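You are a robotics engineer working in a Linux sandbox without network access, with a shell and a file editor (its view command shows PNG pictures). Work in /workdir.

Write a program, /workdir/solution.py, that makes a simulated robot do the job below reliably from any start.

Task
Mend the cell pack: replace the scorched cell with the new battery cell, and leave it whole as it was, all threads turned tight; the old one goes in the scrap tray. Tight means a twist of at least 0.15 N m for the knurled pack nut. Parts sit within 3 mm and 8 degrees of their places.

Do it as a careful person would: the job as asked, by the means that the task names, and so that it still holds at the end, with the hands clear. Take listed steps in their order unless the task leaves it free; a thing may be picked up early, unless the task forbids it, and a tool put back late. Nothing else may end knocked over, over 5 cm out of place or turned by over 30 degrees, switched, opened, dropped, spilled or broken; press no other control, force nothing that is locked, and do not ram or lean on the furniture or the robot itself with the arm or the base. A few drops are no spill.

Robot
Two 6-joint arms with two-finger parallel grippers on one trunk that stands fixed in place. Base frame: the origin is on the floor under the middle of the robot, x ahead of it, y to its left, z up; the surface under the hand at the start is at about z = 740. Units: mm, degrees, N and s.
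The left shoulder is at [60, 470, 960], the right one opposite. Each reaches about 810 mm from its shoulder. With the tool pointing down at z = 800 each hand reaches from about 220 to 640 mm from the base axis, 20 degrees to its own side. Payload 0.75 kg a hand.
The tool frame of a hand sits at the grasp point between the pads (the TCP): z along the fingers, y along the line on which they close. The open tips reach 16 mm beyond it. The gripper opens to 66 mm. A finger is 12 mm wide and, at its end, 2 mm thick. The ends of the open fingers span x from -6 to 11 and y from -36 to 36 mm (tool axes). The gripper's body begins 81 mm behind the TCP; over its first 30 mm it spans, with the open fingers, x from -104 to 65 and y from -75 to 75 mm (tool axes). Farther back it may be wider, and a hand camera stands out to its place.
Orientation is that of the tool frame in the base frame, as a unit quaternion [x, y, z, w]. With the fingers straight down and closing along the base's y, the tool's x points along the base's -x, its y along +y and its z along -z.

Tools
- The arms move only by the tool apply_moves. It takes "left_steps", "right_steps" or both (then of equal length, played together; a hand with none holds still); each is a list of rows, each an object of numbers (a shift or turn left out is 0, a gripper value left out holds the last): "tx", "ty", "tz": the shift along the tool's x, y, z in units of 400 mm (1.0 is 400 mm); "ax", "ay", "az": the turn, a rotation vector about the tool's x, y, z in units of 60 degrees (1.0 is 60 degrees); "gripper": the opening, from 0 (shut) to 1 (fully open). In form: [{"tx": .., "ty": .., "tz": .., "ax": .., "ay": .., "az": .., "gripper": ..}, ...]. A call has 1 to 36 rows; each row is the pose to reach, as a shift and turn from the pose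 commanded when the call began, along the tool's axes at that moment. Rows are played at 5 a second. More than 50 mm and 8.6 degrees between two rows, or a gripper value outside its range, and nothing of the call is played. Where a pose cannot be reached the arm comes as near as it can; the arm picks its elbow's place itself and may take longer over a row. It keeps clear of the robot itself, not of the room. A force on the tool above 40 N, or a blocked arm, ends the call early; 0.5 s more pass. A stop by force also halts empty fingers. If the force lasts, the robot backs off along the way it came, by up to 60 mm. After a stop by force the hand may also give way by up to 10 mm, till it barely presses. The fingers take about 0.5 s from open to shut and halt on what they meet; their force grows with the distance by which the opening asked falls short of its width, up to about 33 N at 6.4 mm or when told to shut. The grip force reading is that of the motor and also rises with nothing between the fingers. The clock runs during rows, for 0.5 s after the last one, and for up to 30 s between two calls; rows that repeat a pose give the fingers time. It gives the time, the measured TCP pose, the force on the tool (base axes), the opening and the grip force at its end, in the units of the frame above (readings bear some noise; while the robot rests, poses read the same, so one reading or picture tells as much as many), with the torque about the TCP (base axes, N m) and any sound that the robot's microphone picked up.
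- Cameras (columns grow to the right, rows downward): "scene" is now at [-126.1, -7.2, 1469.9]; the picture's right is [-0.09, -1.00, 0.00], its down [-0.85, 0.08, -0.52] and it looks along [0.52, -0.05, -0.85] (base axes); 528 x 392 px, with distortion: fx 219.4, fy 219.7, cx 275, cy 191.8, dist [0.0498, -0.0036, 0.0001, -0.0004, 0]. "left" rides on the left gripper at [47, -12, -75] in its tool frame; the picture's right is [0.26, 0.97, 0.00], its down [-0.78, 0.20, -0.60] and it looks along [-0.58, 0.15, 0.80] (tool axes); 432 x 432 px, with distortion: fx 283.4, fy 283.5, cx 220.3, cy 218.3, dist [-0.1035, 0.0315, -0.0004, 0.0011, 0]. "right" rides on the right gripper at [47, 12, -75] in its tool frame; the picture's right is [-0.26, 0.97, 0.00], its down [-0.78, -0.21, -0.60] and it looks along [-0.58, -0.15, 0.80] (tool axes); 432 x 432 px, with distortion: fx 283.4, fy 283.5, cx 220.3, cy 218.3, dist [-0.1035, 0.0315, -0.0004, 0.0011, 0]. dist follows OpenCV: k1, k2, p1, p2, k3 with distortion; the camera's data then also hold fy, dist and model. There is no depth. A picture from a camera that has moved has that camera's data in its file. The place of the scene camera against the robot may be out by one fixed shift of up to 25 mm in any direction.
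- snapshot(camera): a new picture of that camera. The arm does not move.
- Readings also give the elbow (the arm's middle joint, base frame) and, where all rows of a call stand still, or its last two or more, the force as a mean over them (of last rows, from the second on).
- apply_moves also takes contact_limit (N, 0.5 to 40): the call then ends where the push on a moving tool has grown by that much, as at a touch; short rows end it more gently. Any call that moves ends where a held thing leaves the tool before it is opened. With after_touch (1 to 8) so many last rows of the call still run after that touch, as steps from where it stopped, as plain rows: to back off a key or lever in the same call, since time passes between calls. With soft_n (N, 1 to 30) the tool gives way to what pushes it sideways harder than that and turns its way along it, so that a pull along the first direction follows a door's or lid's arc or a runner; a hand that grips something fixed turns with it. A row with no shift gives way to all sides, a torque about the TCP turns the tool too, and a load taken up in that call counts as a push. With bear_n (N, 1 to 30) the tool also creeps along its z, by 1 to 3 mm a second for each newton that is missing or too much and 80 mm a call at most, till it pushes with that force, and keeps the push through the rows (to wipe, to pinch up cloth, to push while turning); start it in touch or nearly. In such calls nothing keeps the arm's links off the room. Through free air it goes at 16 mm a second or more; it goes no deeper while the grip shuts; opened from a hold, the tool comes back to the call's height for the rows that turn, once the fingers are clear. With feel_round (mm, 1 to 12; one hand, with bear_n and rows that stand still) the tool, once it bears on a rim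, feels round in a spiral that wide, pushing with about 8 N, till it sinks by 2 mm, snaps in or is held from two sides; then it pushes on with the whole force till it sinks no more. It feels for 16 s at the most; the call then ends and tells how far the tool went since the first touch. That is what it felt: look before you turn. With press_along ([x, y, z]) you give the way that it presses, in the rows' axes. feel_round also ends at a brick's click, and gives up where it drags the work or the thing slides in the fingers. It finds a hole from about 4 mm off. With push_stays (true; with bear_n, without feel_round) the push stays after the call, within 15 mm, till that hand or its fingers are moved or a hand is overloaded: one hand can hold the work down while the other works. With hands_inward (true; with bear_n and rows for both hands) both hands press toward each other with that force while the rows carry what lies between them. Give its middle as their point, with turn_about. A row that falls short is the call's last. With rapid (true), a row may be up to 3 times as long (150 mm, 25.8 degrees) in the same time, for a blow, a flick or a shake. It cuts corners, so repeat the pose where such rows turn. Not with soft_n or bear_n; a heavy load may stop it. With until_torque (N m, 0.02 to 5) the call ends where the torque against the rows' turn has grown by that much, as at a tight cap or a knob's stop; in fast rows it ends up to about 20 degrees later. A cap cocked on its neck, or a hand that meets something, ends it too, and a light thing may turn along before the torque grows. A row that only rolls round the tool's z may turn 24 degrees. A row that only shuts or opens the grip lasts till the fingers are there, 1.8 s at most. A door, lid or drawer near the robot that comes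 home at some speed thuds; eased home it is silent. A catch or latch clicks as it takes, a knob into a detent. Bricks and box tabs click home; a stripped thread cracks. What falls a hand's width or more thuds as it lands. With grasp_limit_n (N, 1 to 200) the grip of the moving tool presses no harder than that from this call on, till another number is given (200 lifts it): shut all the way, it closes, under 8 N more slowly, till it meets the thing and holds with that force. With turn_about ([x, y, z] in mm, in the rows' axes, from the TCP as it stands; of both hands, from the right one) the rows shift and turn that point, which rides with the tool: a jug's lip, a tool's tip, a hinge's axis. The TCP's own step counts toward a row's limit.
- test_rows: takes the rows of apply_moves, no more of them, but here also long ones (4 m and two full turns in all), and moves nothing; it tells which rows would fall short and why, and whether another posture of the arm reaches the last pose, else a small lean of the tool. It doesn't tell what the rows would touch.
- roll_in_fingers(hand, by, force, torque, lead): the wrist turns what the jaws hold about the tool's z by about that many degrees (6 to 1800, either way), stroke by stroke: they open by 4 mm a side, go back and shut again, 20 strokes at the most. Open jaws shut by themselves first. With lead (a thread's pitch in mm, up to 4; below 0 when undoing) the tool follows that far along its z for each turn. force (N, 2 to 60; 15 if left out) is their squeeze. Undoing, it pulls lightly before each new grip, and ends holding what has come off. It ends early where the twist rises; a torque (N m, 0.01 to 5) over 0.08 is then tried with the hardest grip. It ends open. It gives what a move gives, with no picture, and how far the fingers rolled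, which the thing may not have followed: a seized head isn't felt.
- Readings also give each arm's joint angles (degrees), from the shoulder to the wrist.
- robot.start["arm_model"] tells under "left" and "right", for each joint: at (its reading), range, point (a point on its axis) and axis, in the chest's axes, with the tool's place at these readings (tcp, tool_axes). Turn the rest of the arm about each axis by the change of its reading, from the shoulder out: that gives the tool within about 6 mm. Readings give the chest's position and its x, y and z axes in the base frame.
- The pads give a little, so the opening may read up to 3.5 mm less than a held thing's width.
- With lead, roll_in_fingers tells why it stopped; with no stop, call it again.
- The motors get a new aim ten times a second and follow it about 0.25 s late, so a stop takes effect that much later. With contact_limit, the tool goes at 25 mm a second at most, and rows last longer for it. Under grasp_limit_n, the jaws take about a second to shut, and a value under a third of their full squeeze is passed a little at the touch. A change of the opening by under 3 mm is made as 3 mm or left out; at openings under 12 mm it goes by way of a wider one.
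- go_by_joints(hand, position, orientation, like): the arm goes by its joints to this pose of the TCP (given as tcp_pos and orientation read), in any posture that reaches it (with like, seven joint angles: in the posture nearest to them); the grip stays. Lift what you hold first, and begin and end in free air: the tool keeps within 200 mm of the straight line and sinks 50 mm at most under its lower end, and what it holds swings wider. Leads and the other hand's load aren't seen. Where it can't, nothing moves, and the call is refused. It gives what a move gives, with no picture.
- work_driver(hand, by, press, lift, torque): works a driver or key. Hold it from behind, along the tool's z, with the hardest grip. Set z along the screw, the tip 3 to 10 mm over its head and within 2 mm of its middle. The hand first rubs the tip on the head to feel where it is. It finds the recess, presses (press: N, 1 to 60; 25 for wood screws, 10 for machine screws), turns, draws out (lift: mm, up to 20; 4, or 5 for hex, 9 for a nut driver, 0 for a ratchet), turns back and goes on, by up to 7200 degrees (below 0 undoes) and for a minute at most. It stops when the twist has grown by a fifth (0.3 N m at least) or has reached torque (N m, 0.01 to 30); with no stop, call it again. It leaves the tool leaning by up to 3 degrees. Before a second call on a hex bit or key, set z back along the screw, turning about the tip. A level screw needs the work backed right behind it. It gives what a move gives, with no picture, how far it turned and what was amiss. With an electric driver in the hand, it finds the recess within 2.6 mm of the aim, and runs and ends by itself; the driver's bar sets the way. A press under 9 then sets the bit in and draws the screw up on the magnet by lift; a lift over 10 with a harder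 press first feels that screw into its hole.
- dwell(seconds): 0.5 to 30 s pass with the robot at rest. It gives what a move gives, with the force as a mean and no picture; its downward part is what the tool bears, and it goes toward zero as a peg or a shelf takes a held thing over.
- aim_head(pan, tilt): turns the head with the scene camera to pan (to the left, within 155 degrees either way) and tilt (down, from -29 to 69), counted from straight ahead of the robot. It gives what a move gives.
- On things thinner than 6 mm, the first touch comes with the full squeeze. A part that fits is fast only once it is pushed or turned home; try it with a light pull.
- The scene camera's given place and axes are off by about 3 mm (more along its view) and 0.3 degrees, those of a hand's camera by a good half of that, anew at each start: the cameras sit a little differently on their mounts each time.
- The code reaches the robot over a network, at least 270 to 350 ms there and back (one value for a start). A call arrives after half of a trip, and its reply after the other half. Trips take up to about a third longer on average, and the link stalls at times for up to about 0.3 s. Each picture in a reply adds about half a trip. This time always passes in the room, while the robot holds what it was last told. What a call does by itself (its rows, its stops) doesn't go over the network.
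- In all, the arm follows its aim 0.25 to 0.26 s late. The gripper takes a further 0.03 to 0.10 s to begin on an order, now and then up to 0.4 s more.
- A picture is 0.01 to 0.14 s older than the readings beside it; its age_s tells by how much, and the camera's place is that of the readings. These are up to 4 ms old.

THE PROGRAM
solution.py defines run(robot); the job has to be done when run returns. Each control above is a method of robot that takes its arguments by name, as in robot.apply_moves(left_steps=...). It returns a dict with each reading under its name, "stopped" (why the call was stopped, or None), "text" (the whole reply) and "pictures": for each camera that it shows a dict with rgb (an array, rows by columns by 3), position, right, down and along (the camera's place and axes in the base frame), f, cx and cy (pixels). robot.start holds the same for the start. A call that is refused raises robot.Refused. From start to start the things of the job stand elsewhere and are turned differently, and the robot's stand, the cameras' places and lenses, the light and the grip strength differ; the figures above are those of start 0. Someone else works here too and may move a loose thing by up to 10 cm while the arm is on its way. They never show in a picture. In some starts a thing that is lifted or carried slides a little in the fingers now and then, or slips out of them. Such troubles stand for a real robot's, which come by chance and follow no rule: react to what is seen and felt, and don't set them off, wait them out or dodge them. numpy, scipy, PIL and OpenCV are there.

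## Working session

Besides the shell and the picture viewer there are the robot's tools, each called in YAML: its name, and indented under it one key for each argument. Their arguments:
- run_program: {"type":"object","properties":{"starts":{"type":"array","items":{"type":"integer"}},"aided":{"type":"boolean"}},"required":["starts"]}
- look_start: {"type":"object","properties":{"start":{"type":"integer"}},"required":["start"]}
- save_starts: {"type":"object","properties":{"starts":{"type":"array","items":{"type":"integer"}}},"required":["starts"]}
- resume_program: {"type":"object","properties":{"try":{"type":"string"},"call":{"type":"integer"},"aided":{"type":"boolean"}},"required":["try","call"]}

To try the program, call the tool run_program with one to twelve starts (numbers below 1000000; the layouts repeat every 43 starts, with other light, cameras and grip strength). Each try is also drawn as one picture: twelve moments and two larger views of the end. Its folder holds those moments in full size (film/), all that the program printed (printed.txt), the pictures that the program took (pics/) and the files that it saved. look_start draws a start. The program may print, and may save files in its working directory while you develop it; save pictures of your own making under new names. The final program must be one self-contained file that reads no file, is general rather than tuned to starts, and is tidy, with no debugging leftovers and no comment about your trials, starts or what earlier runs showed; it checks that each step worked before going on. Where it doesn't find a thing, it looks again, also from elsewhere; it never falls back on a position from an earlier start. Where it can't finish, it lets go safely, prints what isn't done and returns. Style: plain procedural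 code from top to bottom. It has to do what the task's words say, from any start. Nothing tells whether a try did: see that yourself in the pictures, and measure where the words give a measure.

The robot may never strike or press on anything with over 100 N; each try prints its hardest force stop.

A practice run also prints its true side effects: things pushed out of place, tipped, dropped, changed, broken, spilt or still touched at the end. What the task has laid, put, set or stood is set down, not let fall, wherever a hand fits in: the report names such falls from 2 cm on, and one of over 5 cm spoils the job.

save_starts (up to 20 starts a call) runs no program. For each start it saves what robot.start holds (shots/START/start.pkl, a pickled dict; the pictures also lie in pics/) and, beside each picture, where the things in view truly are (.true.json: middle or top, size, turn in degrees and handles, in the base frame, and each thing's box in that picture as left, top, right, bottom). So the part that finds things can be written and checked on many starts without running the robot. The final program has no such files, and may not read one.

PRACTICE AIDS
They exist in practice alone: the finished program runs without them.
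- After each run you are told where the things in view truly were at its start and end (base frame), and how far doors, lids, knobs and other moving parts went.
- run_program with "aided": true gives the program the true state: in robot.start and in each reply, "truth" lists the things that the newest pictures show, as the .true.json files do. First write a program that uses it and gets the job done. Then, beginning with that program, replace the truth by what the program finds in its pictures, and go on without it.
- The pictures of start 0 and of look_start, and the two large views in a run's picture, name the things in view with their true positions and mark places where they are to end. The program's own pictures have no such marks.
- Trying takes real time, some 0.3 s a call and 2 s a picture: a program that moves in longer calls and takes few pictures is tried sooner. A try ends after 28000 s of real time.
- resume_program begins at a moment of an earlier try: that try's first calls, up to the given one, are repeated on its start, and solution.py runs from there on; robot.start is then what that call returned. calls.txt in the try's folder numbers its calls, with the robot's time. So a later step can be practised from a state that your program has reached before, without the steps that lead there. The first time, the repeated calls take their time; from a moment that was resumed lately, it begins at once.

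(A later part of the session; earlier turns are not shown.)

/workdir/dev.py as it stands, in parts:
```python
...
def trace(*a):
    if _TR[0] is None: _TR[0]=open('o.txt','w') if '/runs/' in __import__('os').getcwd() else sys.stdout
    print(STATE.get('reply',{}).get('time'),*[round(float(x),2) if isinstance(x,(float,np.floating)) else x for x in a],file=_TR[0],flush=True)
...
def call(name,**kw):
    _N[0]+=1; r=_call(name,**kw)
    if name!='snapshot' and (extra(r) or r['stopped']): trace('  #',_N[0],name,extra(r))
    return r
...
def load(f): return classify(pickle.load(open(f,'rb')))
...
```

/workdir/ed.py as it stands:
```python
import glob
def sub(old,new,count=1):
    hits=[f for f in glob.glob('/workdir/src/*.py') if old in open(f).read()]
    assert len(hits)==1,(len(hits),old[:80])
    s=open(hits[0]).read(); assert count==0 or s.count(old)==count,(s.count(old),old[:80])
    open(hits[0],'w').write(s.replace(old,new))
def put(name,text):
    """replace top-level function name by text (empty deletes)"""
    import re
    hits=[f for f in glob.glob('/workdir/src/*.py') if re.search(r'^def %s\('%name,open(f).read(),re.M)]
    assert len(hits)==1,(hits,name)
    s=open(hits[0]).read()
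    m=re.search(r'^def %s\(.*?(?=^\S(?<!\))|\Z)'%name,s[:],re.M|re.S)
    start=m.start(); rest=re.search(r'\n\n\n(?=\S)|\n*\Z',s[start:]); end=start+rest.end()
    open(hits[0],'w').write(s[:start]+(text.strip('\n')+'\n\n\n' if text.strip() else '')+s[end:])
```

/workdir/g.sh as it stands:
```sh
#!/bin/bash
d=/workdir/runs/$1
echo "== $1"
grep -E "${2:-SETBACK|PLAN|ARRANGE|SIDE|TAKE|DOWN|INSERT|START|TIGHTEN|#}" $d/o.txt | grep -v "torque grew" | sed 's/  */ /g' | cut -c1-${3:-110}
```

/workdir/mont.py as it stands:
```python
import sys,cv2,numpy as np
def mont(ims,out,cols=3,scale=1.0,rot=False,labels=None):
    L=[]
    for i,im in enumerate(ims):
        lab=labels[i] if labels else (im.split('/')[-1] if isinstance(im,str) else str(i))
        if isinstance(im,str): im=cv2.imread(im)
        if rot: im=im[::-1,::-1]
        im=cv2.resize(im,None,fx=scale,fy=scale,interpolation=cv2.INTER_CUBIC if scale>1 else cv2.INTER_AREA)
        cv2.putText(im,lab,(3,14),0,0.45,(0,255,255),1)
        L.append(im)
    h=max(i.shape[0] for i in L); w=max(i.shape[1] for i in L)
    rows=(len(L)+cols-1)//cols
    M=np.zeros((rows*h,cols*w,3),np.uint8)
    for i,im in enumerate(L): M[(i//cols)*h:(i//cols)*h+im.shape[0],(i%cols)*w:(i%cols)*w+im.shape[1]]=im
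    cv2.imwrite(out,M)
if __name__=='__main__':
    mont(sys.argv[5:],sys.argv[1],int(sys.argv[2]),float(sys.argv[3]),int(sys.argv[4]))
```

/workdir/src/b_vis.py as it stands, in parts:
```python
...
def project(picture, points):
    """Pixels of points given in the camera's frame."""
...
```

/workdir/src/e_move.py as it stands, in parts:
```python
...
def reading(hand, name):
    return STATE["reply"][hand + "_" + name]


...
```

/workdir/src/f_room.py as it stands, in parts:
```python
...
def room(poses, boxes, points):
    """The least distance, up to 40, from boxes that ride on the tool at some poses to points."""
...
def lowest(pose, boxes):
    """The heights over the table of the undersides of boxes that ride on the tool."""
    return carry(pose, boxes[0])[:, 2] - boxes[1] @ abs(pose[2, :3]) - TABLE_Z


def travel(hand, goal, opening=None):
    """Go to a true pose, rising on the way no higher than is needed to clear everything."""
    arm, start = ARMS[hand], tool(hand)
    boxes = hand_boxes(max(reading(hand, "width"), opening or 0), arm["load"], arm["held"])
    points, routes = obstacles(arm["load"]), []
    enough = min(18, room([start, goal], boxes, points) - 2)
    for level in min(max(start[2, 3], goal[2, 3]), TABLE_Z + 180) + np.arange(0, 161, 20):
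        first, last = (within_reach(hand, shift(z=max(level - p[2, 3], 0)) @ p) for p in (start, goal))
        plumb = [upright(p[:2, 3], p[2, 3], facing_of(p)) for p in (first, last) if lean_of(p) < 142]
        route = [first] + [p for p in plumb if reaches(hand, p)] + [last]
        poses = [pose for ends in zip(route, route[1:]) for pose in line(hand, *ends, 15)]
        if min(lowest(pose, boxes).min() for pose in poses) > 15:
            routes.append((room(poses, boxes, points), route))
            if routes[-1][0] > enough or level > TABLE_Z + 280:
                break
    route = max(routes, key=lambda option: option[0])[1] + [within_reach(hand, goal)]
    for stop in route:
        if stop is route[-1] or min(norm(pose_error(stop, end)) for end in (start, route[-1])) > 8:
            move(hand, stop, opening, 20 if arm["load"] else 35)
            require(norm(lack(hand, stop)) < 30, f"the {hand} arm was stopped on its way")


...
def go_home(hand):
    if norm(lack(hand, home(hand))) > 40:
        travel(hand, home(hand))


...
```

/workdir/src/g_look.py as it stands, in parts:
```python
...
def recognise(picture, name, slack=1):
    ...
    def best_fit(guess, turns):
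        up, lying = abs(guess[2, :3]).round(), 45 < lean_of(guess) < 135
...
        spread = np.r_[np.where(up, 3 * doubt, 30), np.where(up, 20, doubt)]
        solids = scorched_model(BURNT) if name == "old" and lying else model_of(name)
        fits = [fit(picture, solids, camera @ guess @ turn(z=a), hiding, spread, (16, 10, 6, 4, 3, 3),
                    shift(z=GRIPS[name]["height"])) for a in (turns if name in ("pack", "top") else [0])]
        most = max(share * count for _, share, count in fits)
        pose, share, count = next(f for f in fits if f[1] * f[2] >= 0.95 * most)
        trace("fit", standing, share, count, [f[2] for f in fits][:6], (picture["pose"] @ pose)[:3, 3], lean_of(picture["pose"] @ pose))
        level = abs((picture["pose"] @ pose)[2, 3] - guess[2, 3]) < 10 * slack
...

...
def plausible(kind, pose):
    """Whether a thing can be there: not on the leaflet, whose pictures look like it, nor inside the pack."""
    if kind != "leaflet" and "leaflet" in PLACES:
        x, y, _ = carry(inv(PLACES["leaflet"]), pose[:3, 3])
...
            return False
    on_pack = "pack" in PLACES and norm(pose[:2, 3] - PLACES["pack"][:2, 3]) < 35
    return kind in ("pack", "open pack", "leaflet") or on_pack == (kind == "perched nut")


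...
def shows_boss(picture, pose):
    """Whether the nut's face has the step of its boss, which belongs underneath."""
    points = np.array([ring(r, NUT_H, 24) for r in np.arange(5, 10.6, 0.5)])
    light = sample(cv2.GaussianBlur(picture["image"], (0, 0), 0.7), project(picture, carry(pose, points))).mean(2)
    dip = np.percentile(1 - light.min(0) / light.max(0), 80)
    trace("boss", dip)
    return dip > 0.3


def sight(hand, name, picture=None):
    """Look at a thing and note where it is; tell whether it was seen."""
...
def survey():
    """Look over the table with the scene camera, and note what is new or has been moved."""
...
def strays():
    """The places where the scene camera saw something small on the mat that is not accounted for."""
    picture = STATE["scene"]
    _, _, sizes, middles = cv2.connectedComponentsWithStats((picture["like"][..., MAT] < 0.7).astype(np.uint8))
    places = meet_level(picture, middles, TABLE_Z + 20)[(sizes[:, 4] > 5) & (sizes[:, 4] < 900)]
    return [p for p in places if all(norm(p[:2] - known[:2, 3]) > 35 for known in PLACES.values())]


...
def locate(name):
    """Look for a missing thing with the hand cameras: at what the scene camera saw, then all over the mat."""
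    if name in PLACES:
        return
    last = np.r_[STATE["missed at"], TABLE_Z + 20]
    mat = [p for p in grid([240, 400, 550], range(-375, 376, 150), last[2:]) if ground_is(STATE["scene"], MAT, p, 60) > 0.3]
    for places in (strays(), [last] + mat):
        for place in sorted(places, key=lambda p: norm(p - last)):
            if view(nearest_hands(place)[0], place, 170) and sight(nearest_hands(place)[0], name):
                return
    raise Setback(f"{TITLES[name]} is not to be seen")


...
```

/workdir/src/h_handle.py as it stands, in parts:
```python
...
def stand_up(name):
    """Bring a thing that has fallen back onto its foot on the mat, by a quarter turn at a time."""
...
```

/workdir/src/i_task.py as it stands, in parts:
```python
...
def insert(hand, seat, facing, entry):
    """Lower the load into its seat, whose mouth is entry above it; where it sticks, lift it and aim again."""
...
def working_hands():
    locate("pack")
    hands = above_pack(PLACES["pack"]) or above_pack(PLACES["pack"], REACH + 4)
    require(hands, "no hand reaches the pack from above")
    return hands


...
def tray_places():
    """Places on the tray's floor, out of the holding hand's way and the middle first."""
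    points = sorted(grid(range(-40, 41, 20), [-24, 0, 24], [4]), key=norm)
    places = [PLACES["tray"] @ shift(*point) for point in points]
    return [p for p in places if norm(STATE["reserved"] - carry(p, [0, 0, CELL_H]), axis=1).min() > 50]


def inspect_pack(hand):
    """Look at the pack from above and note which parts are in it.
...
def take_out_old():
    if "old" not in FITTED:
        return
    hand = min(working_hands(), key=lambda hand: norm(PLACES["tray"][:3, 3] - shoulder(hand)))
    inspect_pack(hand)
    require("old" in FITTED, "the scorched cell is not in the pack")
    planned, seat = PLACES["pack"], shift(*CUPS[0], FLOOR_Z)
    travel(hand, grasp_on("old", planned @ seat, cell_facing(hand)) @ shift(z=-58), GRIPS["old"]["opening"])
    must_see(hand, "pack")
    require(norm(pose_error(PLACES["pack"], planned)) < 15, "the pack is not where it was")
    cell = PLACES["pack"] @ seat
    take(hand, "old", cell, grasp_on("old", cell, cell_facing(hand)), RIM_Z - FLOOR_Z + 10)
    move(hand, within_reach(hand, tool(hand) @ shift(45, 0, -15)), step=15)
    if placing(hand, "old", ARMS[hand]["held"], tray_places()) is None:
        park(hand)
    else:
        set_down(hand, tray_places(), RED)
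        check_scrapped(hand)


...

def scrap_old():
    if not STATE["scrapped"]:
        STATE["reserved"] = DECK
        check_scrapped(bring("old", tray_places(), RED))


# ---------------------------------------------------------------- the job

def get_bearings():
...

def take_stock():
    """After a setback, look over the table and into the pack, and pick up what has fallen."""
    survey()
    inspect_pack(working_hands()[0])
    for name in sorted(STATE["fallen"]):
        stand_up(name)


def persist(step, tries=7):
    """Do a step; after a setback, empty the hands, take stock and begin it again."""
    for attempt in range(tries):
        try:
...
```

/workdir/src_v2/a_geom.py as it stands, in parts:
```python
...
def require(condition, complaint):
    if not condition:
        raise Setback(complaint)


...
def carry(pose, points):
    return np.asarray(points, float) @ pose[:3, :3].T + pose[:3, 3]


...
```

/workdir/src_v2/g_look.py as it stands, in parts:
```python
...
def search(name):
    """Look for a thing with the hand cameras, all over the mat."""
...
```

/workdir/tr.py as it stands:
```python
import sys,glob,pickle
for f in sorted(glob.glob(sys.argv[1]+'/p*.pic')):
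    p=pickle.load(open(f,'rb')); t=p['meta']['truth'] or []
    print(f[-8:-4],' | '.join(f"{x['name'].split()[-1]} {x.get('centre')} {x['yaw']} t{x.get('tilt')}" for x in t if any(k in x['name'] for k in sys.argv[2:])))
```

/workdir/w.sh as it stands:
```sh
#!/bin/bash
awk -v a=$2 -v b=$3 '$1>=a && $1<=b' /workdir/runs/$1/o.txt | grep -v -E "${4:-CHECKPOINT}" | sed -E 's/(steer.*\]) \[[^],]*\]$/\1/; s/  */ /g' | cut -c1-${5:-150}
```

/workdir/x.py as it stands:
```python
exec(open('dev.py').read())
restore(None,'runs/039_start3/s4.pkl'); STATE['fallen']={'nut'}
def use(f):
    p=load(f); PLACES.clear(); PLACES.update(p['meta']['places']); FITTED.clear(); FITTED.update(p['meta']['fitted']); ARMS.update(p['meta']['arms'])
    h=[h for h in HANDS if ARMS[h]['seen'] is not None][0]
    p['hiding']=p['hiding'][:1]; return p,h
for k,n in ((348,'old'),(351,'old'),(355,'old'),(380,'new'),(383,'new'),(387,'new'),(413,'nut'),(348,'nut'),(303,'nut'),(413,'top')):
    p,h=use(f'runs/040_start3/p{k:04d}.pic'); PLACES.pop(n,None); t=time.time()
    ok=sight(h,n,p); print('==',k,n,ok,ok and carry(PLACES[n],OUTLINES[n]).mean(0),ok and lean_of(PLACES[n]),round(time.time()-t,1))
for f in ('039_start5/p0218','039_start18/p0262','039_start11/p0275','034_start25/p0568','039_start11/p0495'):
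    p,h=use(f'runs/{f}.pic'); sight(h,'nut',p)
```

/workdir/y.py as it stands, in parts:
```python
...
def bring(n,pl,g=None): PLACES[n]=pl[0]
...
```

```bash
cd /workdir; cat > e1.py <<'EOF'
from ed import *
sub('doubt = slack if standing in ("pack", "top") or lying else 0.06','doubt = slack if standing in ("pack", "top") else 0.06')
sub('''< 10 * slack + 15 * lying
        return pose if share > 0.5 + 0.15 * (name in ("top", "nut")) and count > 20 and level else None''','''< 10 * slack
        return pose if share > 0.5 + 0.15 * (name == "top") and count > 20 and level else None''')
sub('if abs(x) < 240 and y > 0:','if abs(x) < 215 and y > 0:')
EOF
python3 e1.py; python3 x.py 2>&1 | cut -c1-170
```

```text
442.8 spot old 456.29 192.67 0.0 0.8
442.8 fit old 0.17 6 [6] [455.89 193.16 740.  ] 0.0
442.8 spot lying old 371.8 271.53 118.19 1.0
442.8 spot lying old 512.55 149.94 121.71 0.65
442.8 fit old 0.72 73 [73] [385.99 246.56 749.15] 90.0
== 348 old True [370.77 275.56 749.15] 89.99740075614208 1.0
442.8 spot lying old 371.32 272.59 117.83 1.0
442.8 spot lying old 325.44 389.26 69.82 0.65
442.8 fit old 0.68 69 [69] [387.17 245.93 749.15] 90.0
== 351 old True [371.81 274.85 749.15] 89.99860420323954 0.6
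442.8 spot lying old 372.34 274.92 118.08 1.0
442.8 spot lying old 320.77 56.94 89.4 0.85
442.8 spot lying old 331.77 -42.89 89.0 0.82
442.8 fit old 0.66 68 [68] [386.18 247.26 749.15] 90.0
== 355 old True [370.81 276.18 749.15] 89.99727163371863 0.7
442.8 spot new 351.22 69.23 0.0 0.88
442.8 spot new 246.14 216.96 0.0 0.52
442.8 spot new 272.09 214.51 0.0 0.52
442.8 fit new 0.08 7 [7] [253.03 218.84 740.  ] 0.0
442.8 fit new 0.09 15 [15] [276.58 208.73 740.  ] 0.01
442.8 spot lying new 275.2 207.33 -6.33 1.0
442.8 spot lying new 368.76 44.44 126.0 1.0
442.8 spot lying new 375.64 7.47 125.0 0.82
442.8 fit new 0.81 99 [99] [243.79 210.95 749.12] 90.0
== 380 new True [276.26 206.73 749.13] 89.99822253439677 1.0
442.8 spot new 245.55 204.03 0.0 0.52
442.8 spot new 281.66 197.46 0.0 0.52
442.8 fit new 0.12 16 [16] [253.53 210.07 740.  ] 0.0
442.8 fit new 0.05 8 [8] [277.36 197.52 740.  ] 0.0
442.8 spot lying new 273.11 206.02 172.49 1.0
442.8 fit new 0.96 116 [116] [306.83 202.74 749.13] 90.0
== 383 new True [274.35 206.94 749.13] 89.99620604764628 0.7
442.8 spot new 295.83 212.77 0.0 0.52
442.8 spot new 264.43 218.05 0.0 0.52
442.8 fit new 0.13 15 [15] [295.72 205.92 740.  ] 0.0
442.8 fit new 0.14 15 [15] [265.04 223.83 740.  ] 0.0
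442.8 spot lying new 271.95 208.0 -6.21 1.0
442.8 fit new 0.98 121 [121] [243.23 211.49 749.11] 89.99
== 387 new True [275.7  207.25 749.11] 89.99473467160047 0.7
442.8 spot nut 502.5 148.55 0.0 1.0
442.8 spot nut 441.69 -13.9 0.0 0.85
442.8 spot nut 520.1 108.41 0.0 0.84
442.8 fit nut 1.0 66 [66] [505.09 150.56 740.  ] 0.0
442.8 boss 0.46
== 413 nut True [505.09 150.56 747.  ] 180.0 0.1
442.8 spot nut 509.65 158.05 0.0 1.0
442.8 spot nut 452.96 330.27 0.0 0.89
442.8 spot nut 522.96 119.17 0.0 0.85
442.8 fit nut 1.0 67 [67] [510.22 157.74 740.  ] 0.0
442.8 boss 0.38
== 348 nut True [510.22 157.74 747.  ] 180.0 0.1
442.8 spot nut 339.58 160.49 0.0 1.0
442.8 spot nut 395.92 171.63 0.0 0.81
442.8 spot nut 524.5 84.1 0.0 0.77
442.8 fit nut 0.76 41 [41] [340.45 161.12 740.  ] 0.0
442.8 boss 0.06
== 303 nut True [340.45 161.12 747.  ] 0.0 0.1
442.8 spot top 460.21 68.66 0.0 1.0
442.8 spot top 654.55 -226.75 0.0 0.56
442.8 spot top 753.91 -162.34 0.0 0.54
442.8 fit top 0.91 257 [242, 242, 257, 243, 257, 257] [458.94  66.6  739.4 ] 0.2
== 413 top True [458.9   66.6  750.73] 0.0 1.7
442.8 fit nut 0.78 42 [42] [421.48 299.67 740.  ] 0.0
442.8 boss 0.1
442.8 fit nut 0.94 51 [51] [320.88 220.03 740.  ] 0.0
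442.8 boss 0.05
442.8 fit nut 0.91 49 [49] [419.33 -39.62 740.  ] 0.0
442.8 boss 0.07
442.8 fit nut 0.5 27 [27] [301.66 157.66 740.  ] 0.0
442.8 spot nut 300.66 157.11 0.0 1.0
442.8 spot nut 347.48 195.74 0.0 0.89
442.8 spot nut 505.94 182.86 0.0 0.77
442.8 fit nut 0.74 40 [40] [300.64 157.59 739.98] 0.0
442.8 boss 0.11
442.8 spot nut 329.06 -47.03 0.0 1.0
442.8 spot nut 421.6 -73.64 0.0 0.85
442.8 spot nut 209.05 33.91 0.0 0.78
442.8 fit nut 1.0 67 [67] [329.31 -46.93 740.  ] 0.0
442.8 boss 0.07
```

```bash
cd /workdir; cat > e1.py <<'EOF'
from ed import *
sub('return dip > 0.3','return dip > 0.22')
sub('''        if min(lowest(pose, boxes).min() for pose in poses) > 15:
            routes.append((room(poses, boxes, points), route))
            if routes[-1][0] > enough or level > TABLE_Z + 280:
                break
''','''        over_table = min(lowest(pose, boxes).min() for pose in poses)
        routes.append((room(poses, boxes, points) if over_table > 15 else over_table - 100, route))
        if routes[-1][0] > enough or level > TABLE_Z + 280:
            break
''')
put('check_scrapped','''
def in_tray(name):
    middle = carry(PLACES[name], OUTLINES[name]).mean(0)
    return (abs(carry(inv(PLACES["tray"]), middle)[:2]) < [66, 51]).all()


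def check_scrapped(hand):
    """See that the scorched cell is in the tray, or else that it has not toppled out of it."""
    if sight(hand, "old"):
        require(in_tray("old"), "the scorched cell is beside the tray")
    else:
        STATE["missed at"] = PLACES.pop("old")[:2, 3]
        go_home(hand)
        survey()
        require(not strays(), "the scorched cell has fallen out of the tray")
    STATE["scrapped"] = True
''')
put('scrap_old','''
def scrap_old():
    if not STATE["scrapped"]:
        locate("old")
        STATE["reserved"] = DECK
        if not in_tray("old"):
            check_scrapped(bring("old", tray_places(), RED))
''')
put('take_stock','''
def take_stock():
    """After a setback, look over the table and into the pack, and find what has fallen."""
    survey()
    inspect_pack(working_hands()[0])
    if "old" in STATE["fallen"]:
        STATE["fallen"].discard("old")
        locate("old")
    for name in sorted(STATE["fallen"]):
        stand_up(name)
''')
sub('''for places in (strays(), [last] + mat):''','''for places in (strays(), [last, PLACES["tray"][:3, 3]] + mat):''')
EOF
python3 e1.py; grep -n "stopped\|left the tool" runs/039_start5/o.txt | head; grep -n "TAKE" runs/039_start5/o.txt; ./w.sh 039_start5 440 470 | head -40; cat y.py
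```

```text
476:858.5   # 551 apply_moves ['stopped in row 12 (left hand): the torque grew by the amount asked; the commanded pose is now the measured one']
510:924.6   # 592 apply_moves ['stopped in row 3 (left hand): the held thing left the tool; the commanded pose is now the measured one']
58:82.4 TAKE left pack 54.5 [ 2.25 -0.02  7.43]
206:382.1 TAKE left top 54.2 [ 1.84 -0.01  7.55]
243:437.4 TAKE left old 16.8 [ 2.55 -0.28  7.01]
282:494.6 TAKE left new 16.5 [2.82 0.39 7.72]
326:555.0 TAKE left top 54.2 [ 4.22 -0.65  5.45]
378:634.4 TAKE left nut 24.5 [0.07 1.06 8.21]
506:917.0 TAKE left old 16.5 [ 1.86 -1.1   6.71]
531:960.1 TAKE left old 16.5 [ 1.94 -0.5   6.48]
440.4 steer left [-0.49 -2.63 5.69 0.51 -0.07 0.1 ] [1.5, -0.5, -5.0]
441.6 steer left [-0.34 -1.19 11.19 0.11 0.03 -0.01] [-0.4, 0.1, -5.7]
442.9 steer left [-0.05 0.26 17.3 -0.4 0.08 -0.02] [1.0, 0.8, -5.3]
444.2 steer left [-0.34 -0.38 23. -0.3 0.12 -0.03] [0.1, -0.5, -4.6]
445.5 steer left [-0. 0.37 28.81 -0.3 0.11 -0.03] [0.4, -0.6, -5.0]
453.2 load old 0.62 16 [ 2.52 -0.17 62.24] [1.09 0.5 ]
453.2 pic 291
455.3 shove left [-1.42 -1.09 -3.07 0.55 -0.14 0.19] [-5.5, 5.1, 0.2]
455.3 lower left 10.96 [-5.5, 5.1, 0.2]
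456.6 lower left 7.26 [-2.9, 1.1, 1.9]
457.7 lower left 3.66 [-1.7, 0.8, 2.1]
458.8 lower left 1.76 [-1.3, 1.7, 1.3]
459.9 lower left 0.16 [-1.6, 1.4, 5.3]
461.0 lower left -0.04 [0.2, 0.3, 9.0]
461.0 DOWN left old [ 0.04 -0.98 -0.05 0.19 -0.08 -0.03]
466.6 steer left [-1.22 -2.99 -0.53 0.56 -0.48 -0. ] [0.6, -1.0, -2.0]
467.9 steer left [-1.55 -3.7 -0.04 0.8 -0.55 -0. ] [1.4, -0.3, -4.0]
469.2 clipped left [ 2.77 -5.07 18.82 -2.03 -1.41 0.06]
469.2 steer left [-0.67 -0.92 3.8 0.33 -0.52 0.1 ] [3.5, -2.3, -3.9]
exec(open('dev.py').read())
class R: pass
T=[]
def trace(*a): T.append(a)
def bring(n,pl,g=None): PLACES[n]=pl[0]
def must_see(*a): pass
for s in range(40):
    r=R(); r.start=pickle.load(open(f'shots/{s}/start.pkl','rb')); begin(r); L=layout(s)
    for k,(c,y) in L.items():
        if k=='leaflet': c=c-100*toward(y+90)
        PLACES[k]=shift(*c,740)@turn(z=y-90*(k=='pack'))
    t=time.time(); P0=PLACES['pack']
    try: arrange_pack()
    except Setback as e: print(s,e); continue
    p=plan_hold(PLACES['pack'],REACH-8)
    print(s,pose_error(PLACES['pack'],P0)[[0,1,5]].round(),p['worker'],int(norm(PLACES['pack'][:2,3]-shoulder(p['worker'])[:2])),'cost',int(p['cost']),'way',int(wrap(p['way'])),'free',int(p['free']),int(np.ptp(p['stroke'])),p['in_way'],p['wrists'].ravel().astype(int),'stage' if not plan_grasp('new',working_hands(),lambda *_:True,[0])[0] else '',round(time.time()-t,1))
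```

```bash
cd /workdir; ./w.sh 039_start5 915 930; sed -n 585,596p runs/039_start5/calls.txt | cut -c1-200; cat runs/039_start5/printed.txt | cut -c1-300 | head; grep "load" runs/039_start5/o.txt | cut -c1-90
```

```text
915.0 steer left [-0.29 -0.2 -0.68 -0.41 -0.14 -0.16] [0.0, 0.0, 1.6]
917.0 TAKE left old 16.5 [ 1.86 -1.1 6.71]
919.9 steer left [-2.83 -0.14 0.31 -0.05 -0.72 -0. ] [4.4, -3.5, -3.5]
921.2 steer left [-2.98 -0.13 2.61 -0.05 -0.72 -0.01] [5.3, -4.6, -2.9]
922.5 steer left [ 0.61 0.17 10.3 -0.07 0.15 0.09] [8.9, -7.7, -3.1]
924.6 # 592 apply_moves ['stopped in row 3 (left hand): the held thing left the tool; the commanded pose is now the measured one']
924.6 SETBACK the scorched cell slipped out of the fingers
929.7 steer left [-2.16 0.18 4.6 -0.02 -0.98 -0.01] [0.8, 0.3, -3.5]
585 913.9 s apply_moves
586 915.0 s apply_moves
587 917.0 s apply_moves
588 918.6 s apply_moves
589 919.9 s apply_moves
590 921.2 s apply_moves
591 922.5 s apply_moves
592 924.6 s apply_moves
593 926.8 s apply_moves
594 928.5 s apply_moves
595 929.7 s apply_moves
596 931.0 s apply_moves
the nut bears a twist of 0.34 N m
the scorched cell slipped out of the fingers
the pack is mended
89.3 load pack 0.92 184 [ 1.41  0.07 85.76] [0.56 0.09]
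320.8 load nut 0.9 37 [-1.01  0.5  17.12] [ 0.01 -0.22]
325.7 load nut 0.93 38 [-1.05  0.5  17.17] [ 0.15 -0.22]
395.5 load top 0.97 271 [ 1.64  0.36 18.38] [ 0.19 -0.38]
453.2 load old 0.62 16 [ 2.52 -0.17 62.24] [1.09 0.5 ]
503.9 load new 0.43 59 [ 3.86  0.51 65.9 ] [-2.45 -0.27]
503.9 load new 0.81 109 [ 2.45  0.77 73.78] [-0.53 -0.26]
506.2 load new 0.61 78 [ 1.92  0.84 74.38] [-0.23 -0.24]
563.4 load top 0.95 265 [ 4.07  0.31 17.02] [-0.77 -0.13]
565.6 load top 0.94 261 [ 4.05  0.32 17.05] [-0.72 -0.15]
645.1 load nut 0.92 35 [-0.14  0.57 18.96] [ 1.36 -0.73]
970.2 load old 0.56 14 [ 4.76  0.17 62.08] [-2.34  0.18]
970.2 load old 0.58 14 [ 7.05  0.03 61.  ] [-3.91  0.17]
```

```bash
cd /workdir; cat > inject.py <<'EOF'
import os,traceback
_S=int(re.search(r'start(\d+)',os.getcwd()+'start0').group(1))
_F=list(FAULTS.get(_S,[])); _C={'pick':{}, 'load':None,'play':0,'look':0}
def _count(hand,kind):
    n=ARMS[hand]['load']
    if not any(a['load'] for a in ARMS.values()): _C['load']=None
    if not n: return
    if _C['load']!=n: _C.update(load=n,play=0,look=0); _C['pick'][n]=_C['pick'].get(n,0)+1
    _C[kind]+=1
    for f in _F:
        if f[0]==n and _C.get('step')==f[1] and f[2]==kind and f[3]==_C[kind]:
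            _F.remove(f); w=reading(hand,'width'); trace('INJECT',f)
            call('apply_moves',**{hand+'_steps':[{'gripper':min(1,(w+6)/66)}]*3+[{'gripper':0}]*3}); play(hand,[ARMS[hand]['aim']])
_play=play; _look=look; _ts=trace_step
def play(hand,*a,**k):
    r=_play(hand,*a,**k); _count(hand,'play'); return r
def look(hand):
    _count(hand,'look'); return _look(hand)
def trace_step(k): _C['step']=k; _ts(k)
EOF
cat > solution.py <<'EOF'
import sys; sys.path.insert(0,'/workdir'); exec(open('/workdir/dev.py').read())
FAULTS={11:[('old',3,'play',6)],9:[('new',4,'look',1),('nut',6,'look',1)],13:[('nut',1,'play',4),('top',5,'look',1)],16:[('top',2,'play',5),('new',4,'look',2)]}
exec(open('/workdir/inject.py').read())
EOF
```

```text
(no output)
```

run_program:
  starts: [11,9,13,16]
  aided: true

```text
start 11: the program ran to its end; ended at 1018 s after 697 calls; force stops 0; side effects: none; picture: runs/041_start11/film.png
truly, at the start (base frame, mm): cell pack base middle [264.0, -3.0, 787.0], turned -57.0 degrees; battery cell middle [266.0, 67.0, 772.0], turned -51.0 degrees; cell pack top middle [264.0, -3.0, 817.0], turned -57.0 degrees; knurled pack nut middle [264.0, -3.0, 834.0], turned -57.0 degrees; scorched cell middle [251.0, -11.0, 780.0], turned -57.0 degrees; scrap top [353.0, -183.0, 744.0], turned -109.0 degrees; scrap tray middle [353.0, -183.0, 757.0], turned -109.0 degrees; leaflet middle [656.0, 42.0, 873.0], turned -82.0 degrees
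truly, at the end (base frame, mm): cell pack base middle [267.0, -8.0, 787.0], turned -58.0 degrees; battery cell middle [281.0, -15.0, 780.0], turned -62.0 degrees; battery cell middle [266.0, 7.0, 780.0], turned -59.0 degrees; battery cell middle [254.0, -16.0, 780.0], turned 88.0 degrees; cell pack top middle [267.0, -8.0, 817.0], turned -57.0 degrees; knurled pack nut middle [267.0, -8.0, 834.0], turned 173.0 degrees; scorched cell middle [352.0, -179.0, 776.0], turned -60.0 degrees; scrap top [353.0, -183.0, 744.0], turned -109.0 degrees; scrap tray middle [353.0, -183.0, 757.0], turned -109.0 degrees
the scorched cell slipped out of the fingers
the nut bears a twist of 0.30 N m
the pack is mended

start 9: the program ran to its end; ended at 951 s after 641 calls; force stops 0; side effects: none; picture: runs/041_start9/film.png
truly, at the start (base frame, mm): cell pack base middle [263.0, 119.0, 787.0], turned -79.0 degrees; battery cell middle [414.0, 282.0, 772.0], turned -125.0 degrees; cell pack top middle [263.0, 119.0, 817.0], turned -79.0 degrees; knurled pack nut middle [263.0, 119.0, 834.0], turned -79.0 degrees; scorched cell middle [248.0, 116.0, 780.0], turned -79.0 degrees; scrap top [360.0, -12.0, 744.0], turned -80.0 degrees; scrap tray middle [360.0, -12.0, 757.0], turned -80.0 degrees; leaflet middle [638.0, 89.0, 873.0], turned -98.0 degrees
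truly, at the end (base frame, mm): cell pack base middle [272.0, 121.0, 787.0], turned -90.0 degrees; battery cell middle [257.0, 121.0, 780.0], turned -125.0 degrees; cell pack top middle [272.0, 121.0, 817.0], turned -89.0 degrees; scorched cell middle [391.0, -28.0, 776.0], turned 90.0 degrees; scrap top [360.0, -12.0, 744.0], turned -80.0 degrees; scrap tray middle [360.0, -12.0, 757.0], turned -80.0 degrees
the new cell slipped out of the fingers
the nut slipped out of the fingers
the nut is not where it was
the nut is not where it was
the nut is not where it was
no hand can get at the nut
the nut is not where it was
the nut is not where it was
not done: screw the nut tight; put the scorched cell in the scrap tray; put the pack back; bring the hands clear

start 13: the program ran to its end; ended at 1197 s after 771 calls; force stops 0; side effects: none; picture: runs/041_start13/film.png
truly, at the start (base frame, mm): cell pack base middle [409.0, -46.0, 787.0], turned -160.0 degrees; battery cell middle [399.0, -58.0, 780.0], turned -160.0 degrees; battery cell middle [424.0, -49.0, 780.0], turned -160.0 degrees; battery cell middle [440.0, 33.0, 772.0], turned 71.0 degrees; cell pack top middle [409.0, -46.0, 817.0], turned -160.0 degrees; knurled pack nut middle [409.0, -46.0, 834.0], turned -160.0 degrees; scorched cell middle [404.0, -31.0, 780.0], turned -160.0 degrees; scrap top [398.0, -252.0, 744.0], turned -111.0 degrees; scrap tray middle [398.0, -252.0, 757.0], turned -111.0 degrees; leaflet middle [645.0, -64.0, 873.0], turned -98.0 degrees
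truly, at the end (base frame, mm): cell pack base middle [413.0, -49.0, 787.0], turned -163.0 degrees; battery cell middle [403.0, -61.0, 780.0], turned -164.0 degrees; battery cell middle [429.0, -53.0, 780.0], turned -166.0 degrees; battery cell middle [409.0, -35.0, 780.0], turned 54.0 degrees; cell pack top middle [413.0, -49.0, 817.0], turned -42.0 degrees; knurled pack nut middle [413.0, -49.0, 834.0], turned -46.0 degrees; scorched cell middle [397.0, -248.0, 776.0], turned -159.0 degrees; scrap top [398.0, -252.0, 744.0], turned -111.0 degrees; scrap tray middle [398.0, -252.0, 757.0], turned -111.0 degrees
the nut slipped out of the fingers
the pack's top slipped out of the fingers
the nut bears a twist of 0.27 N m
the pack is mended

start 16: the program ran to its end; ended at 643 s after 437 calls; force stops 0; side effects: none; picture: runs/041_start16/film.png
truly, at the start (base frame, mm): cell pack base middle [430.0, 77.0, 787.0], turned -148.0 degrees; battery cell middle [423.0, 63.0, 780.0], turned -148.0 degrees; battery cell middle [321.0, -26.0, 772.0], turned 135.0 degrees; cell pack top middle [430.0, 77.0, 817.0], turned -148.0 degrees; knurled pack nut middle [430.0, 77.0, 834.0], turned -148.0 degrees; scorched cell middle [422.0, 90.0, 780.0], turned -148.0 degrees; scrap top [382.0, -226.0, 744.0], turned -75.0 degrees; scrap tray middle [382.0, -226.0, 757.0], turned -75.0 degrees; leaflet middle [615.0, -85.0, 873.0], turned -89.0 degrees
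truly, at the end (base frame, mm): cell pack base middle [434.0, 79.0, 787.0], turned -146.0 degrees; battery cell middle [427.0, 65.0, 780.0], turned -148.0 degrees; battery cell middle [450.0, 80.0, 780.0], turned -148.0 degrees; battery cell middle [400.0, 84.0, 766.0], turned 81.0 degrees; cell pack top middle [319.0, 138.0, 750.0], turned -114.0 degrees; knurled pack nut middle [399.0, 177.0, 747.0], turned 132.0 degrees; scorched cell middle [481.0, 215.0, 772.0], turned -174.0 degrees; scrap top [382.0, -226.0, 744.0], turned -75.0 degrees; scrap tray middle [382.0, -226.0, 757.0], turned -75.0 degrees
the pack's top slipped out of the fingers
the new cell slipped out of the fingers
the new cell is out of reach
the new cell is out of reach
the new cell is out of reach
the new cell is out of reach
the new cell is out of reach
the new cell is out of reach
not done: put the new cell in; put the top back; screw the nut tight; put the scorched cell in the scrap tray; put the pack back; bring the hands clear
```

```bash
cd /workdir; for s in 9 13 16 11; do ./g.sh 041_start$s "INJECT|SETBACK|FALLEN|seen|GAP|white|boss" 90; done; python3 tr.py runs/041_start9 nut | tail -12
```

```text
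== 041_start9
425.6 white [1. 1.]
425.6 white [0. 1.]
425.6 white [0.87 1. ]
425.6 old seen 0.99
505.6 INJECT ('new', 4, 'look', 1)
509.1 SETBACK the new cell slipped out of the fingers
526.2 white [0. 0.]
526.2 white [0.84 1. ]
526.2 white [1. 1.]
526.2 old seen 0.06
529.2 FALLEN new 0.0 [216.91 118.84 740. ]
597.8 white [1. 1.]
597.8 white [0.84 1. ]
597.8 white [1. 1.]
597.8 old seen 0.84
653.9 GAP 0.03 0.27
702.7 INJECT ('nut', 6, 'look', 1)
706.8 SETBACK the nut slipped out of the fingers
737.7 nut seen 0.07
751.2 SETBACK the nut is not where it was
766.7 nut seen 0.07
793.4 SETBACK the nut is not where it was
810.4 nut seen 0.07
836.9 SETBACK the nut is not where it was
852.3 nut seen 0.06
875.9 FALLEN nut 90.0 [435.08 -71.38 752.9 ]
875.9 SETBACK no hand can get at the nut
896.5 nut seen 0.07
907.9 SETBACK the nut is not where it was
923.4 nut seen 0.06
940.7 SETBACK the nut is not where it was
== 041_start13
360.2 INJECT ('nut', 1, 'play', 4)
363.5 SETBACK the nut slipped out of the fingers
396.1 nut seen 0.04
400.1 boss 0.07
403.4 boss 0.1
403.4 FALLEN nut 0.0 [ 326.29 -120.51 740. ]
459.6 white [1. 1.]
459.6 white [0. 1.]
459.6 white [1. 1.]
459.6 old seen 1.0
617.2 white [1. 1.]
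617.2 white [1. 1.]
617.2 white [1. 1.]
617.2 old seen 0.89
644.2 INJECT ('top', 5, 'look', 1)
648.4 SETBACK the pack's top slipped out of the fingers
665.3 white [1. 1.]
665.3 white [1. 1.]
665.3 white [1. 1.]
665.3 old seen 0.92
689.3 FALLEN top 179.07 [445.84 5.83 760.56]
755.3 FALLEN top 0.0 [279.48 26.21 740.37]
839.9 GAP 0.37 0.44
== 041_start16
349.2 INJECT ('top', 2, 'play', 5)
352.4 SETBACK the pack's top slipped out of the fingers
370.2 nut seen 0.04
422.9 white [1. 1.]
422.9 white [0. 1.]
422.9 white [1. 1.]
422.9 old seen 0.97
502.7 INJECT ('new', 4, 'look', 2)
506.2 SETBACK the new cell slipped out of the fingers
526.3 white [0. 0.24]
526.3 white [1. 1.]
526.3 white [1. 1.]
526.3 old seen 0.14
535.0 SETBACK the new cell is out of reach
551.5 white [0. 0.22]
551.5 white [1. 1.]
551.5 white [1. 1.]
551.5 old seen 0.17
551.5 SETBACK the new cell is out of reach
570.7 white [0. 0.23]
570.7 white [1. 1.]
570.7 white [1. 1.]
570.7 old seen 0.13
570.7 SETBACK the new cell is out of reach
589.9 white [0. 0.2]
589.9 white [1. 1.]
589.9 white [1. 1.]
589.9 old seen 0.13
589.9 SETBACK the new cell is out of reach
609.1 white [0. 0.23]
609.1 white [1. 1.]
609.1 white [1. 1.]
609.1 old seen 0.15
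609.1 SETBACK the new cell is out of reach
628.5 white [0. 0.26]
628.5 white [1. 1.]
628.5 white [1. 1.]
628.5 old seen 0.15
628.5 SETBACK the new cell is out of reach
== 041_start11
443.8 white [1. 1.]
443.8 white [0. 1.]
443.8 white [1. 1.]
443.8 old seen 0.96
468.1 INJECT ('old', 3, 'play', 6)
471.6 SETBACK the scorched cell slipped out of the fingers
488.9 white [0. 1.]
488.9 white [1. 1.]
488.9 white [1. 1.]
488.9 old seen 0.96
490.6 white [0. 1.]
490.6 white [1. 1.]
490.6 white [0.99 1. ]
490.6 old seen 0.96
599.0 white [1. 1.]
599.0 white [1. 1.]
599.0 white [1. 1.]
599.0 old seen 0.9
655.8 GAP -0.06 0.13
0591 
0594 
0605 
0608 
0613 
0615 
0622 
0625 
0629 
0631 
0634 
0636 
```

```bash
cd /workdir; cat v.py; ./w.sh 041_start9 737 880 "steer|shove|CHECK|clipped" 120 | head -70;  python3 tr.py runs/041_start9 nut | tail -28 | head -16; ./w.sh 041_start16 526 536 "steer|shove|CHECK|clipped" 120
```

```text
import sys
exec(open('/workdir/dev.py').read())
run=sys.argv[1]; ims=[load(f'/workdir/runs/{run}/p{int(k):04d}.pic') for k in sys.argv[2:]]
def f(p):
    a=(255*(p['rgb'][:,:,::-1]/255.)**0.7).astype(np.uint8)
    return cv2.resize(a[::-1,::-1],(400,400)) if a.shape[0]==432 else cv2.resize(a[130:310,130:420],(644,400),interpolation=cv2.INTER_CUBIC)
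cv2.imwrite('/workdir/pics/a.png',np.hstack([f(p) for p in ims]))
737.7 pic 507
737.7 fit pack 0.96 301 [301, 277] [274.36 120.52 739.88] 0.36
737.7 nut seen 0.07
741.1 pic 510
741.1 spot nut 405.24 133.73 0.0 0.88
741.1 spot nut 230.48 31.57 0.0 0.85
741.1 spot nut 519.48 -80.06 0.0 0.78
741.1 fit nut 0.0 0 [0] [405.24 133.73 740. ] 0.0
741.1 fit nut 0.0 0 [0] [230.48 31.57 740. ] 0.0
741.1 spot lying nut 307.9 48.63 135.55 0.94
741.1 spot lying nut 231.32 37.39 71.33 0.85
741.1 spot lying nut 398.06 135.95 9.3 0.85
741.1 fit nut 0.45 30 [30] [315.38 35.09 752.9 ] 90.0
741.1 fit nut 0.0 0 [0] [228.6 29.34 752.9 ] 90.0
741.1 fit nut 0.0 0 [0] [389.67 134.57 752.9 ] 90.0
741.1 spot perched nut 481.65 18.98 0.0 1.04
741.1 spot perched nut 497.85 10.13 0.0 0.97
741.1 spot perched nut 515.59 -57.9 0.0 0.67
743.9 pic 512
743.9 spot nut 518.09 -81.79 0.0 0.8
743.9 spot nut 377.46 76.98 0.0 0.78
743.9 spot nut 192.32 -7.95 0.0 0.77
743.9 fit nut 0.0 0 [0] [377.46 76.98 740. ] 0.0
743.9 fit nut 0.0 0 [0] [192.32 -7.95 740. ] 0.0
743.9 spot lying nut 304.06 45.46 138.43 0.96
743.9 spot lying nut 374.22 72.66 1.47 0.85
743.9 spot lying nut 508.55 -78.57 11.5 0.85
743.9 fit nut 0.52 35 [35] [314.48 34.68 752.9 ] 90.0
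748.0 pic 515
748.0 fit nut 0.36 24 [24] [319.69 35.04 752.91] 90.0
748.0 spot nut 513.9 -81.12 0.0 0.8
748.0 spot nut 519.51 -36.49 0.0 0.77
748.0 spot nut 517.67 -57.26 0.0 0.76
748.0 fit nut 0.19 13 [13] [526.68 -38.86 740. ] 0.0
748.0 spot lying nut 397.65 60.12 162.27 0.85
748.0 spot lying nut 503.71 -76.88 10.31 0.85
748.0 spot lying nut 447.58 -69.8 177.0 0.9
748.0 fit nut 0.0 0 [0] [405.74 57.54 752.9 ] 90.0
748.0 fit nut 0.24 16 [16] [521.52 -88.36 752.9 ] 90.0
748.0 fit nut 0.49 33 [33] [451.04 -66.57 752.9 ] 90.0
748.0 spot perched nut 522.11 -62.84 0.0 0.72
748.0 spot perched nut 500.58 -57.05 0.0 0.69
751.2 pic 517
751.2 fit nut 0.33 22 [22] [322.05 36.33 752.9 ] 90.0
751.2 spot nut 457.67 52.1 0.0 0.88
751.2 spot nut 274.47 -49.3 0.0 0.84
751.2 spot nut 523.89 -87.58 0.0 0.8
751.2 fit nut 0.0 0 [0] [457.67 52.1 740. ] 0.0
751.2 fit nut 0.0 0 [0] [274.47 -49.3 740. ] 0.0
751.2 spot lying nut 451.88 55.48 -0.84 0.85
751.2 spot lying nut 541.11 142.63 142.79 0.85
751.2 spot lying nut 519.92 -18.07 75.33 0.84
751.2 fit nut 0.0 0 [0] [443.38 55.6 752.9 ] 90.0
751.2 fit nut 0.25 10 [10] [565.3 140.8 752.9] 90.0
751.2 fit nut 0.21 14 [14] [516.8 -29.41 752.9 ] 90.0
751.2 spot perched nut 495.92 -5.4 0.0 0.72
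751.2 spot perched nut 463.17 123.41 0.0 0.64
751.2 spot perched nut 536.57 -69.4 0.0 0.65
751.2 SETBACK the nut is not where it was
762.1 pic 524
762.1 spot tray 361.64 -10.5 100.71 1.0
762.1 spot pack 277.52 121.35 0.0 0.83
766.7 pic 527
766.7 fit pack 0.96 301 [301, 281] [274.76 120.37 739.59] 0.31
766.7 nut seen 0.07
770.2 pic 530
770.2 spot nut 454.45 47.21 0.0 0.88
770.2 spot nut 278.12 -53.72 0.0 0.84
770.2 spot nut 524.68 -88.33 0.0 0.81
770.2 fit nut 0.0 0 [0] [454.45 47.21 740. ] 0.0
0530 nut [211.0, 210.0, 747.0] 89.0 t180
0534 nut [211.0, 210.0, 747.0] 89.0 t180
0538 
0541 
0543 
0551 
0554 
0557 
0561 
0565 
0568 
0570 
0577 
0580 
0583 
0587 
526.3 pic 358
526.3 fit open pack 0.87 176 [176, 55] [435.57 82.37 740.18] 0.03
526.3 white [0. 0.24]
526.3 white [1. 1.]
526.3 white [1. 1.]
526.3 old seen 0.14
529.3 pic 361
529.3 spot new 431.12 65.47 0.0 0.79
529.3 spot new 453.12 82.72 0.0 0.71
529.3 spot new 374.49 81.44 0.0 0.52
529.3 fit new 0.09 8 [8] [379.22 76.89 740. ] 0.01
529.3 spot lying new 401.41 83.78 6.82 1.0
529.3 spot lying new 599.7 -107.53 146.0 0.93
529.3 spot lying new 611.79 -145.45 146.0 0.81
531.8 pic 363
531.8 spot new 433.17 66.67 0.0 0.88
531.8 spot new 456.81 86.12 0.0 0.84
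531.8 spot new 486.05 124.29 0.0 0.61
531.8 fit new 0.12 16 [16] [482.42 122.99 740. ] 0.0
531.8 spot lying new 400.86 86.63 9.69 1.0
531.8 spot lying new 604.95 -102.0 151.29 0.94
531.8 spot lying new 617.92 -138.46 150.0 0.91
535.0 pic 365
535.0 spot new 465.77 80.32 0.0 0.93
535.0 spot lying new 482.19 60.32 132.0 0.74
535.0 fit new 0.58 33 [33] [487.58 49.58 749.2 ] 90.0
535.0 SETBACK the new cell is out of reach
```

```bash
cd /workdir; python3 v.py 041_start9 524 530 512; cp pics/a.png pics/b.png; python3 v.py 041_start16 358 361 365; python3 - <<'EOF'
import cv2,numpy as np
a=cv2.imread('/workdir/pics/a.png');b=cv2.imread('/workdir/pics/b.png')
a=np.hstack([a,np.zeros((400,b.shape[1]-a.shape[1],3),np.uint8)])
cv2.imwrite('/workdir/pics/a.png',np.vstack([b,a]))
EOF
python3 tr.py runs/041_start16 battery | tail -2
```

```text
0425 cell [427.0, 65.0, 780.0] -148.0 t0 | cell [450.0, 80.0, 780.0] -148.0 t0 | cell [400.0, 84.0, 766.0] 81.0 t127
0428 cell [427.0, 65.0, 780.0] -148.0 t0 | cell [450.0, 80.0, 780.0] -148.0 t0 | cell [400.0, 84.0, 766.0] 81.0 t127
```

View /workdir/pics/a.png

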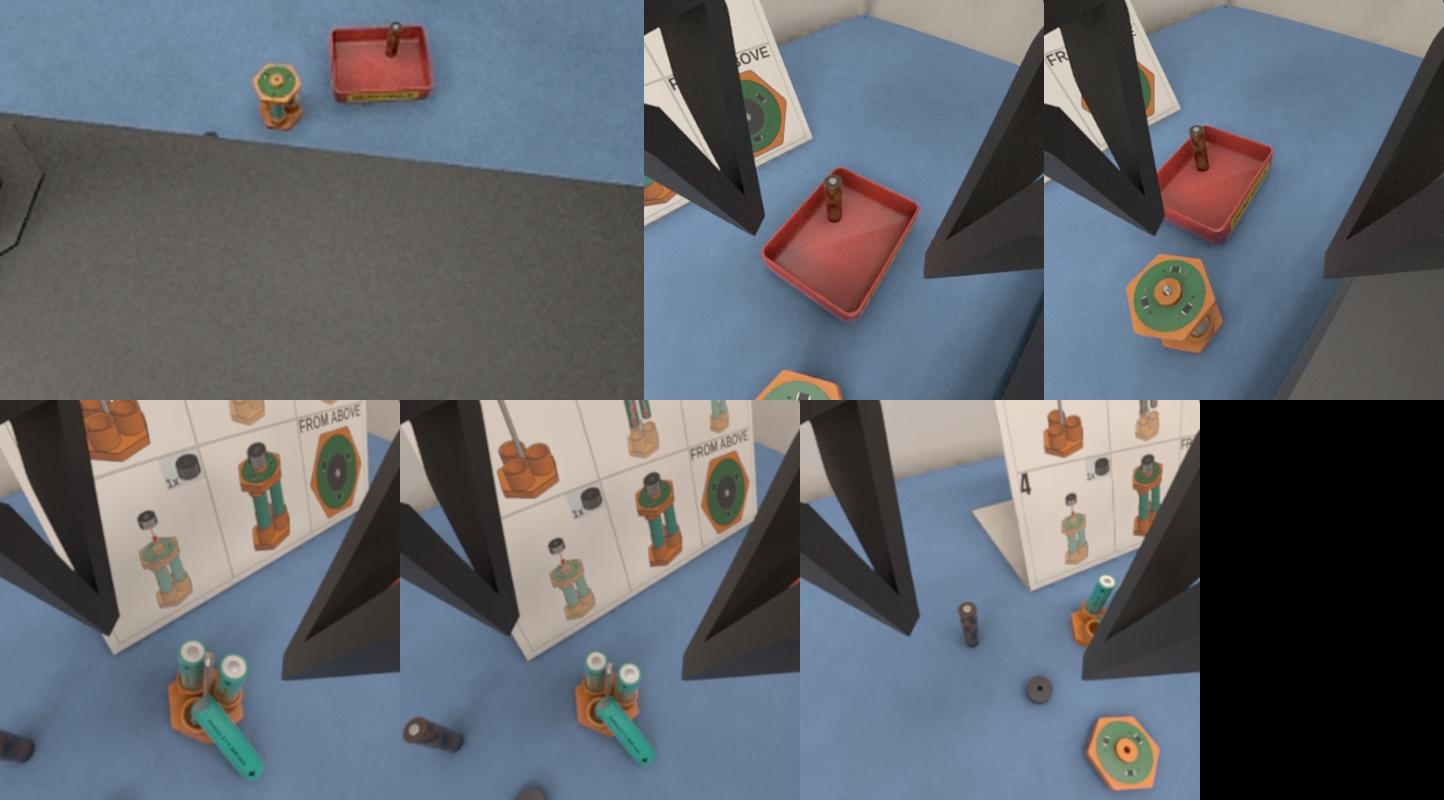

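```bash
cd /workdir; cat > x2.py <<'EOF'
exec(open('dev.py').read())
out=[]
for f,P in (('040_start3/p0380',(275,207,749)),('040_start3/p0383',(275,207,749)),('040_start3/p0387',(275,207,749)),('041_start16/p0358',(403,86,766)),('041_start16/p0361',(403,86,766))):
    p=load(f'runs/{f}.pic'); u=project(p,carry(inv(p['pose']),P)).astype(int); h=60
    a=np.pad(p['rgb'],((h,h),(h,h),(0,0)))[u[1]:u[1]+2*h,u[0]:u[0]+2*h,::-1]
    out.append(cv2.resize((255*(a/255.)**.7).astype(np.uint8),(280,280),interpolation=cv2.INTER_CUBIC)[::-1,::-1])
cv2.imwrite('pics/a.png',np.hstack(out))
EOF
python3 x2.py
```

```text
(no output)
```

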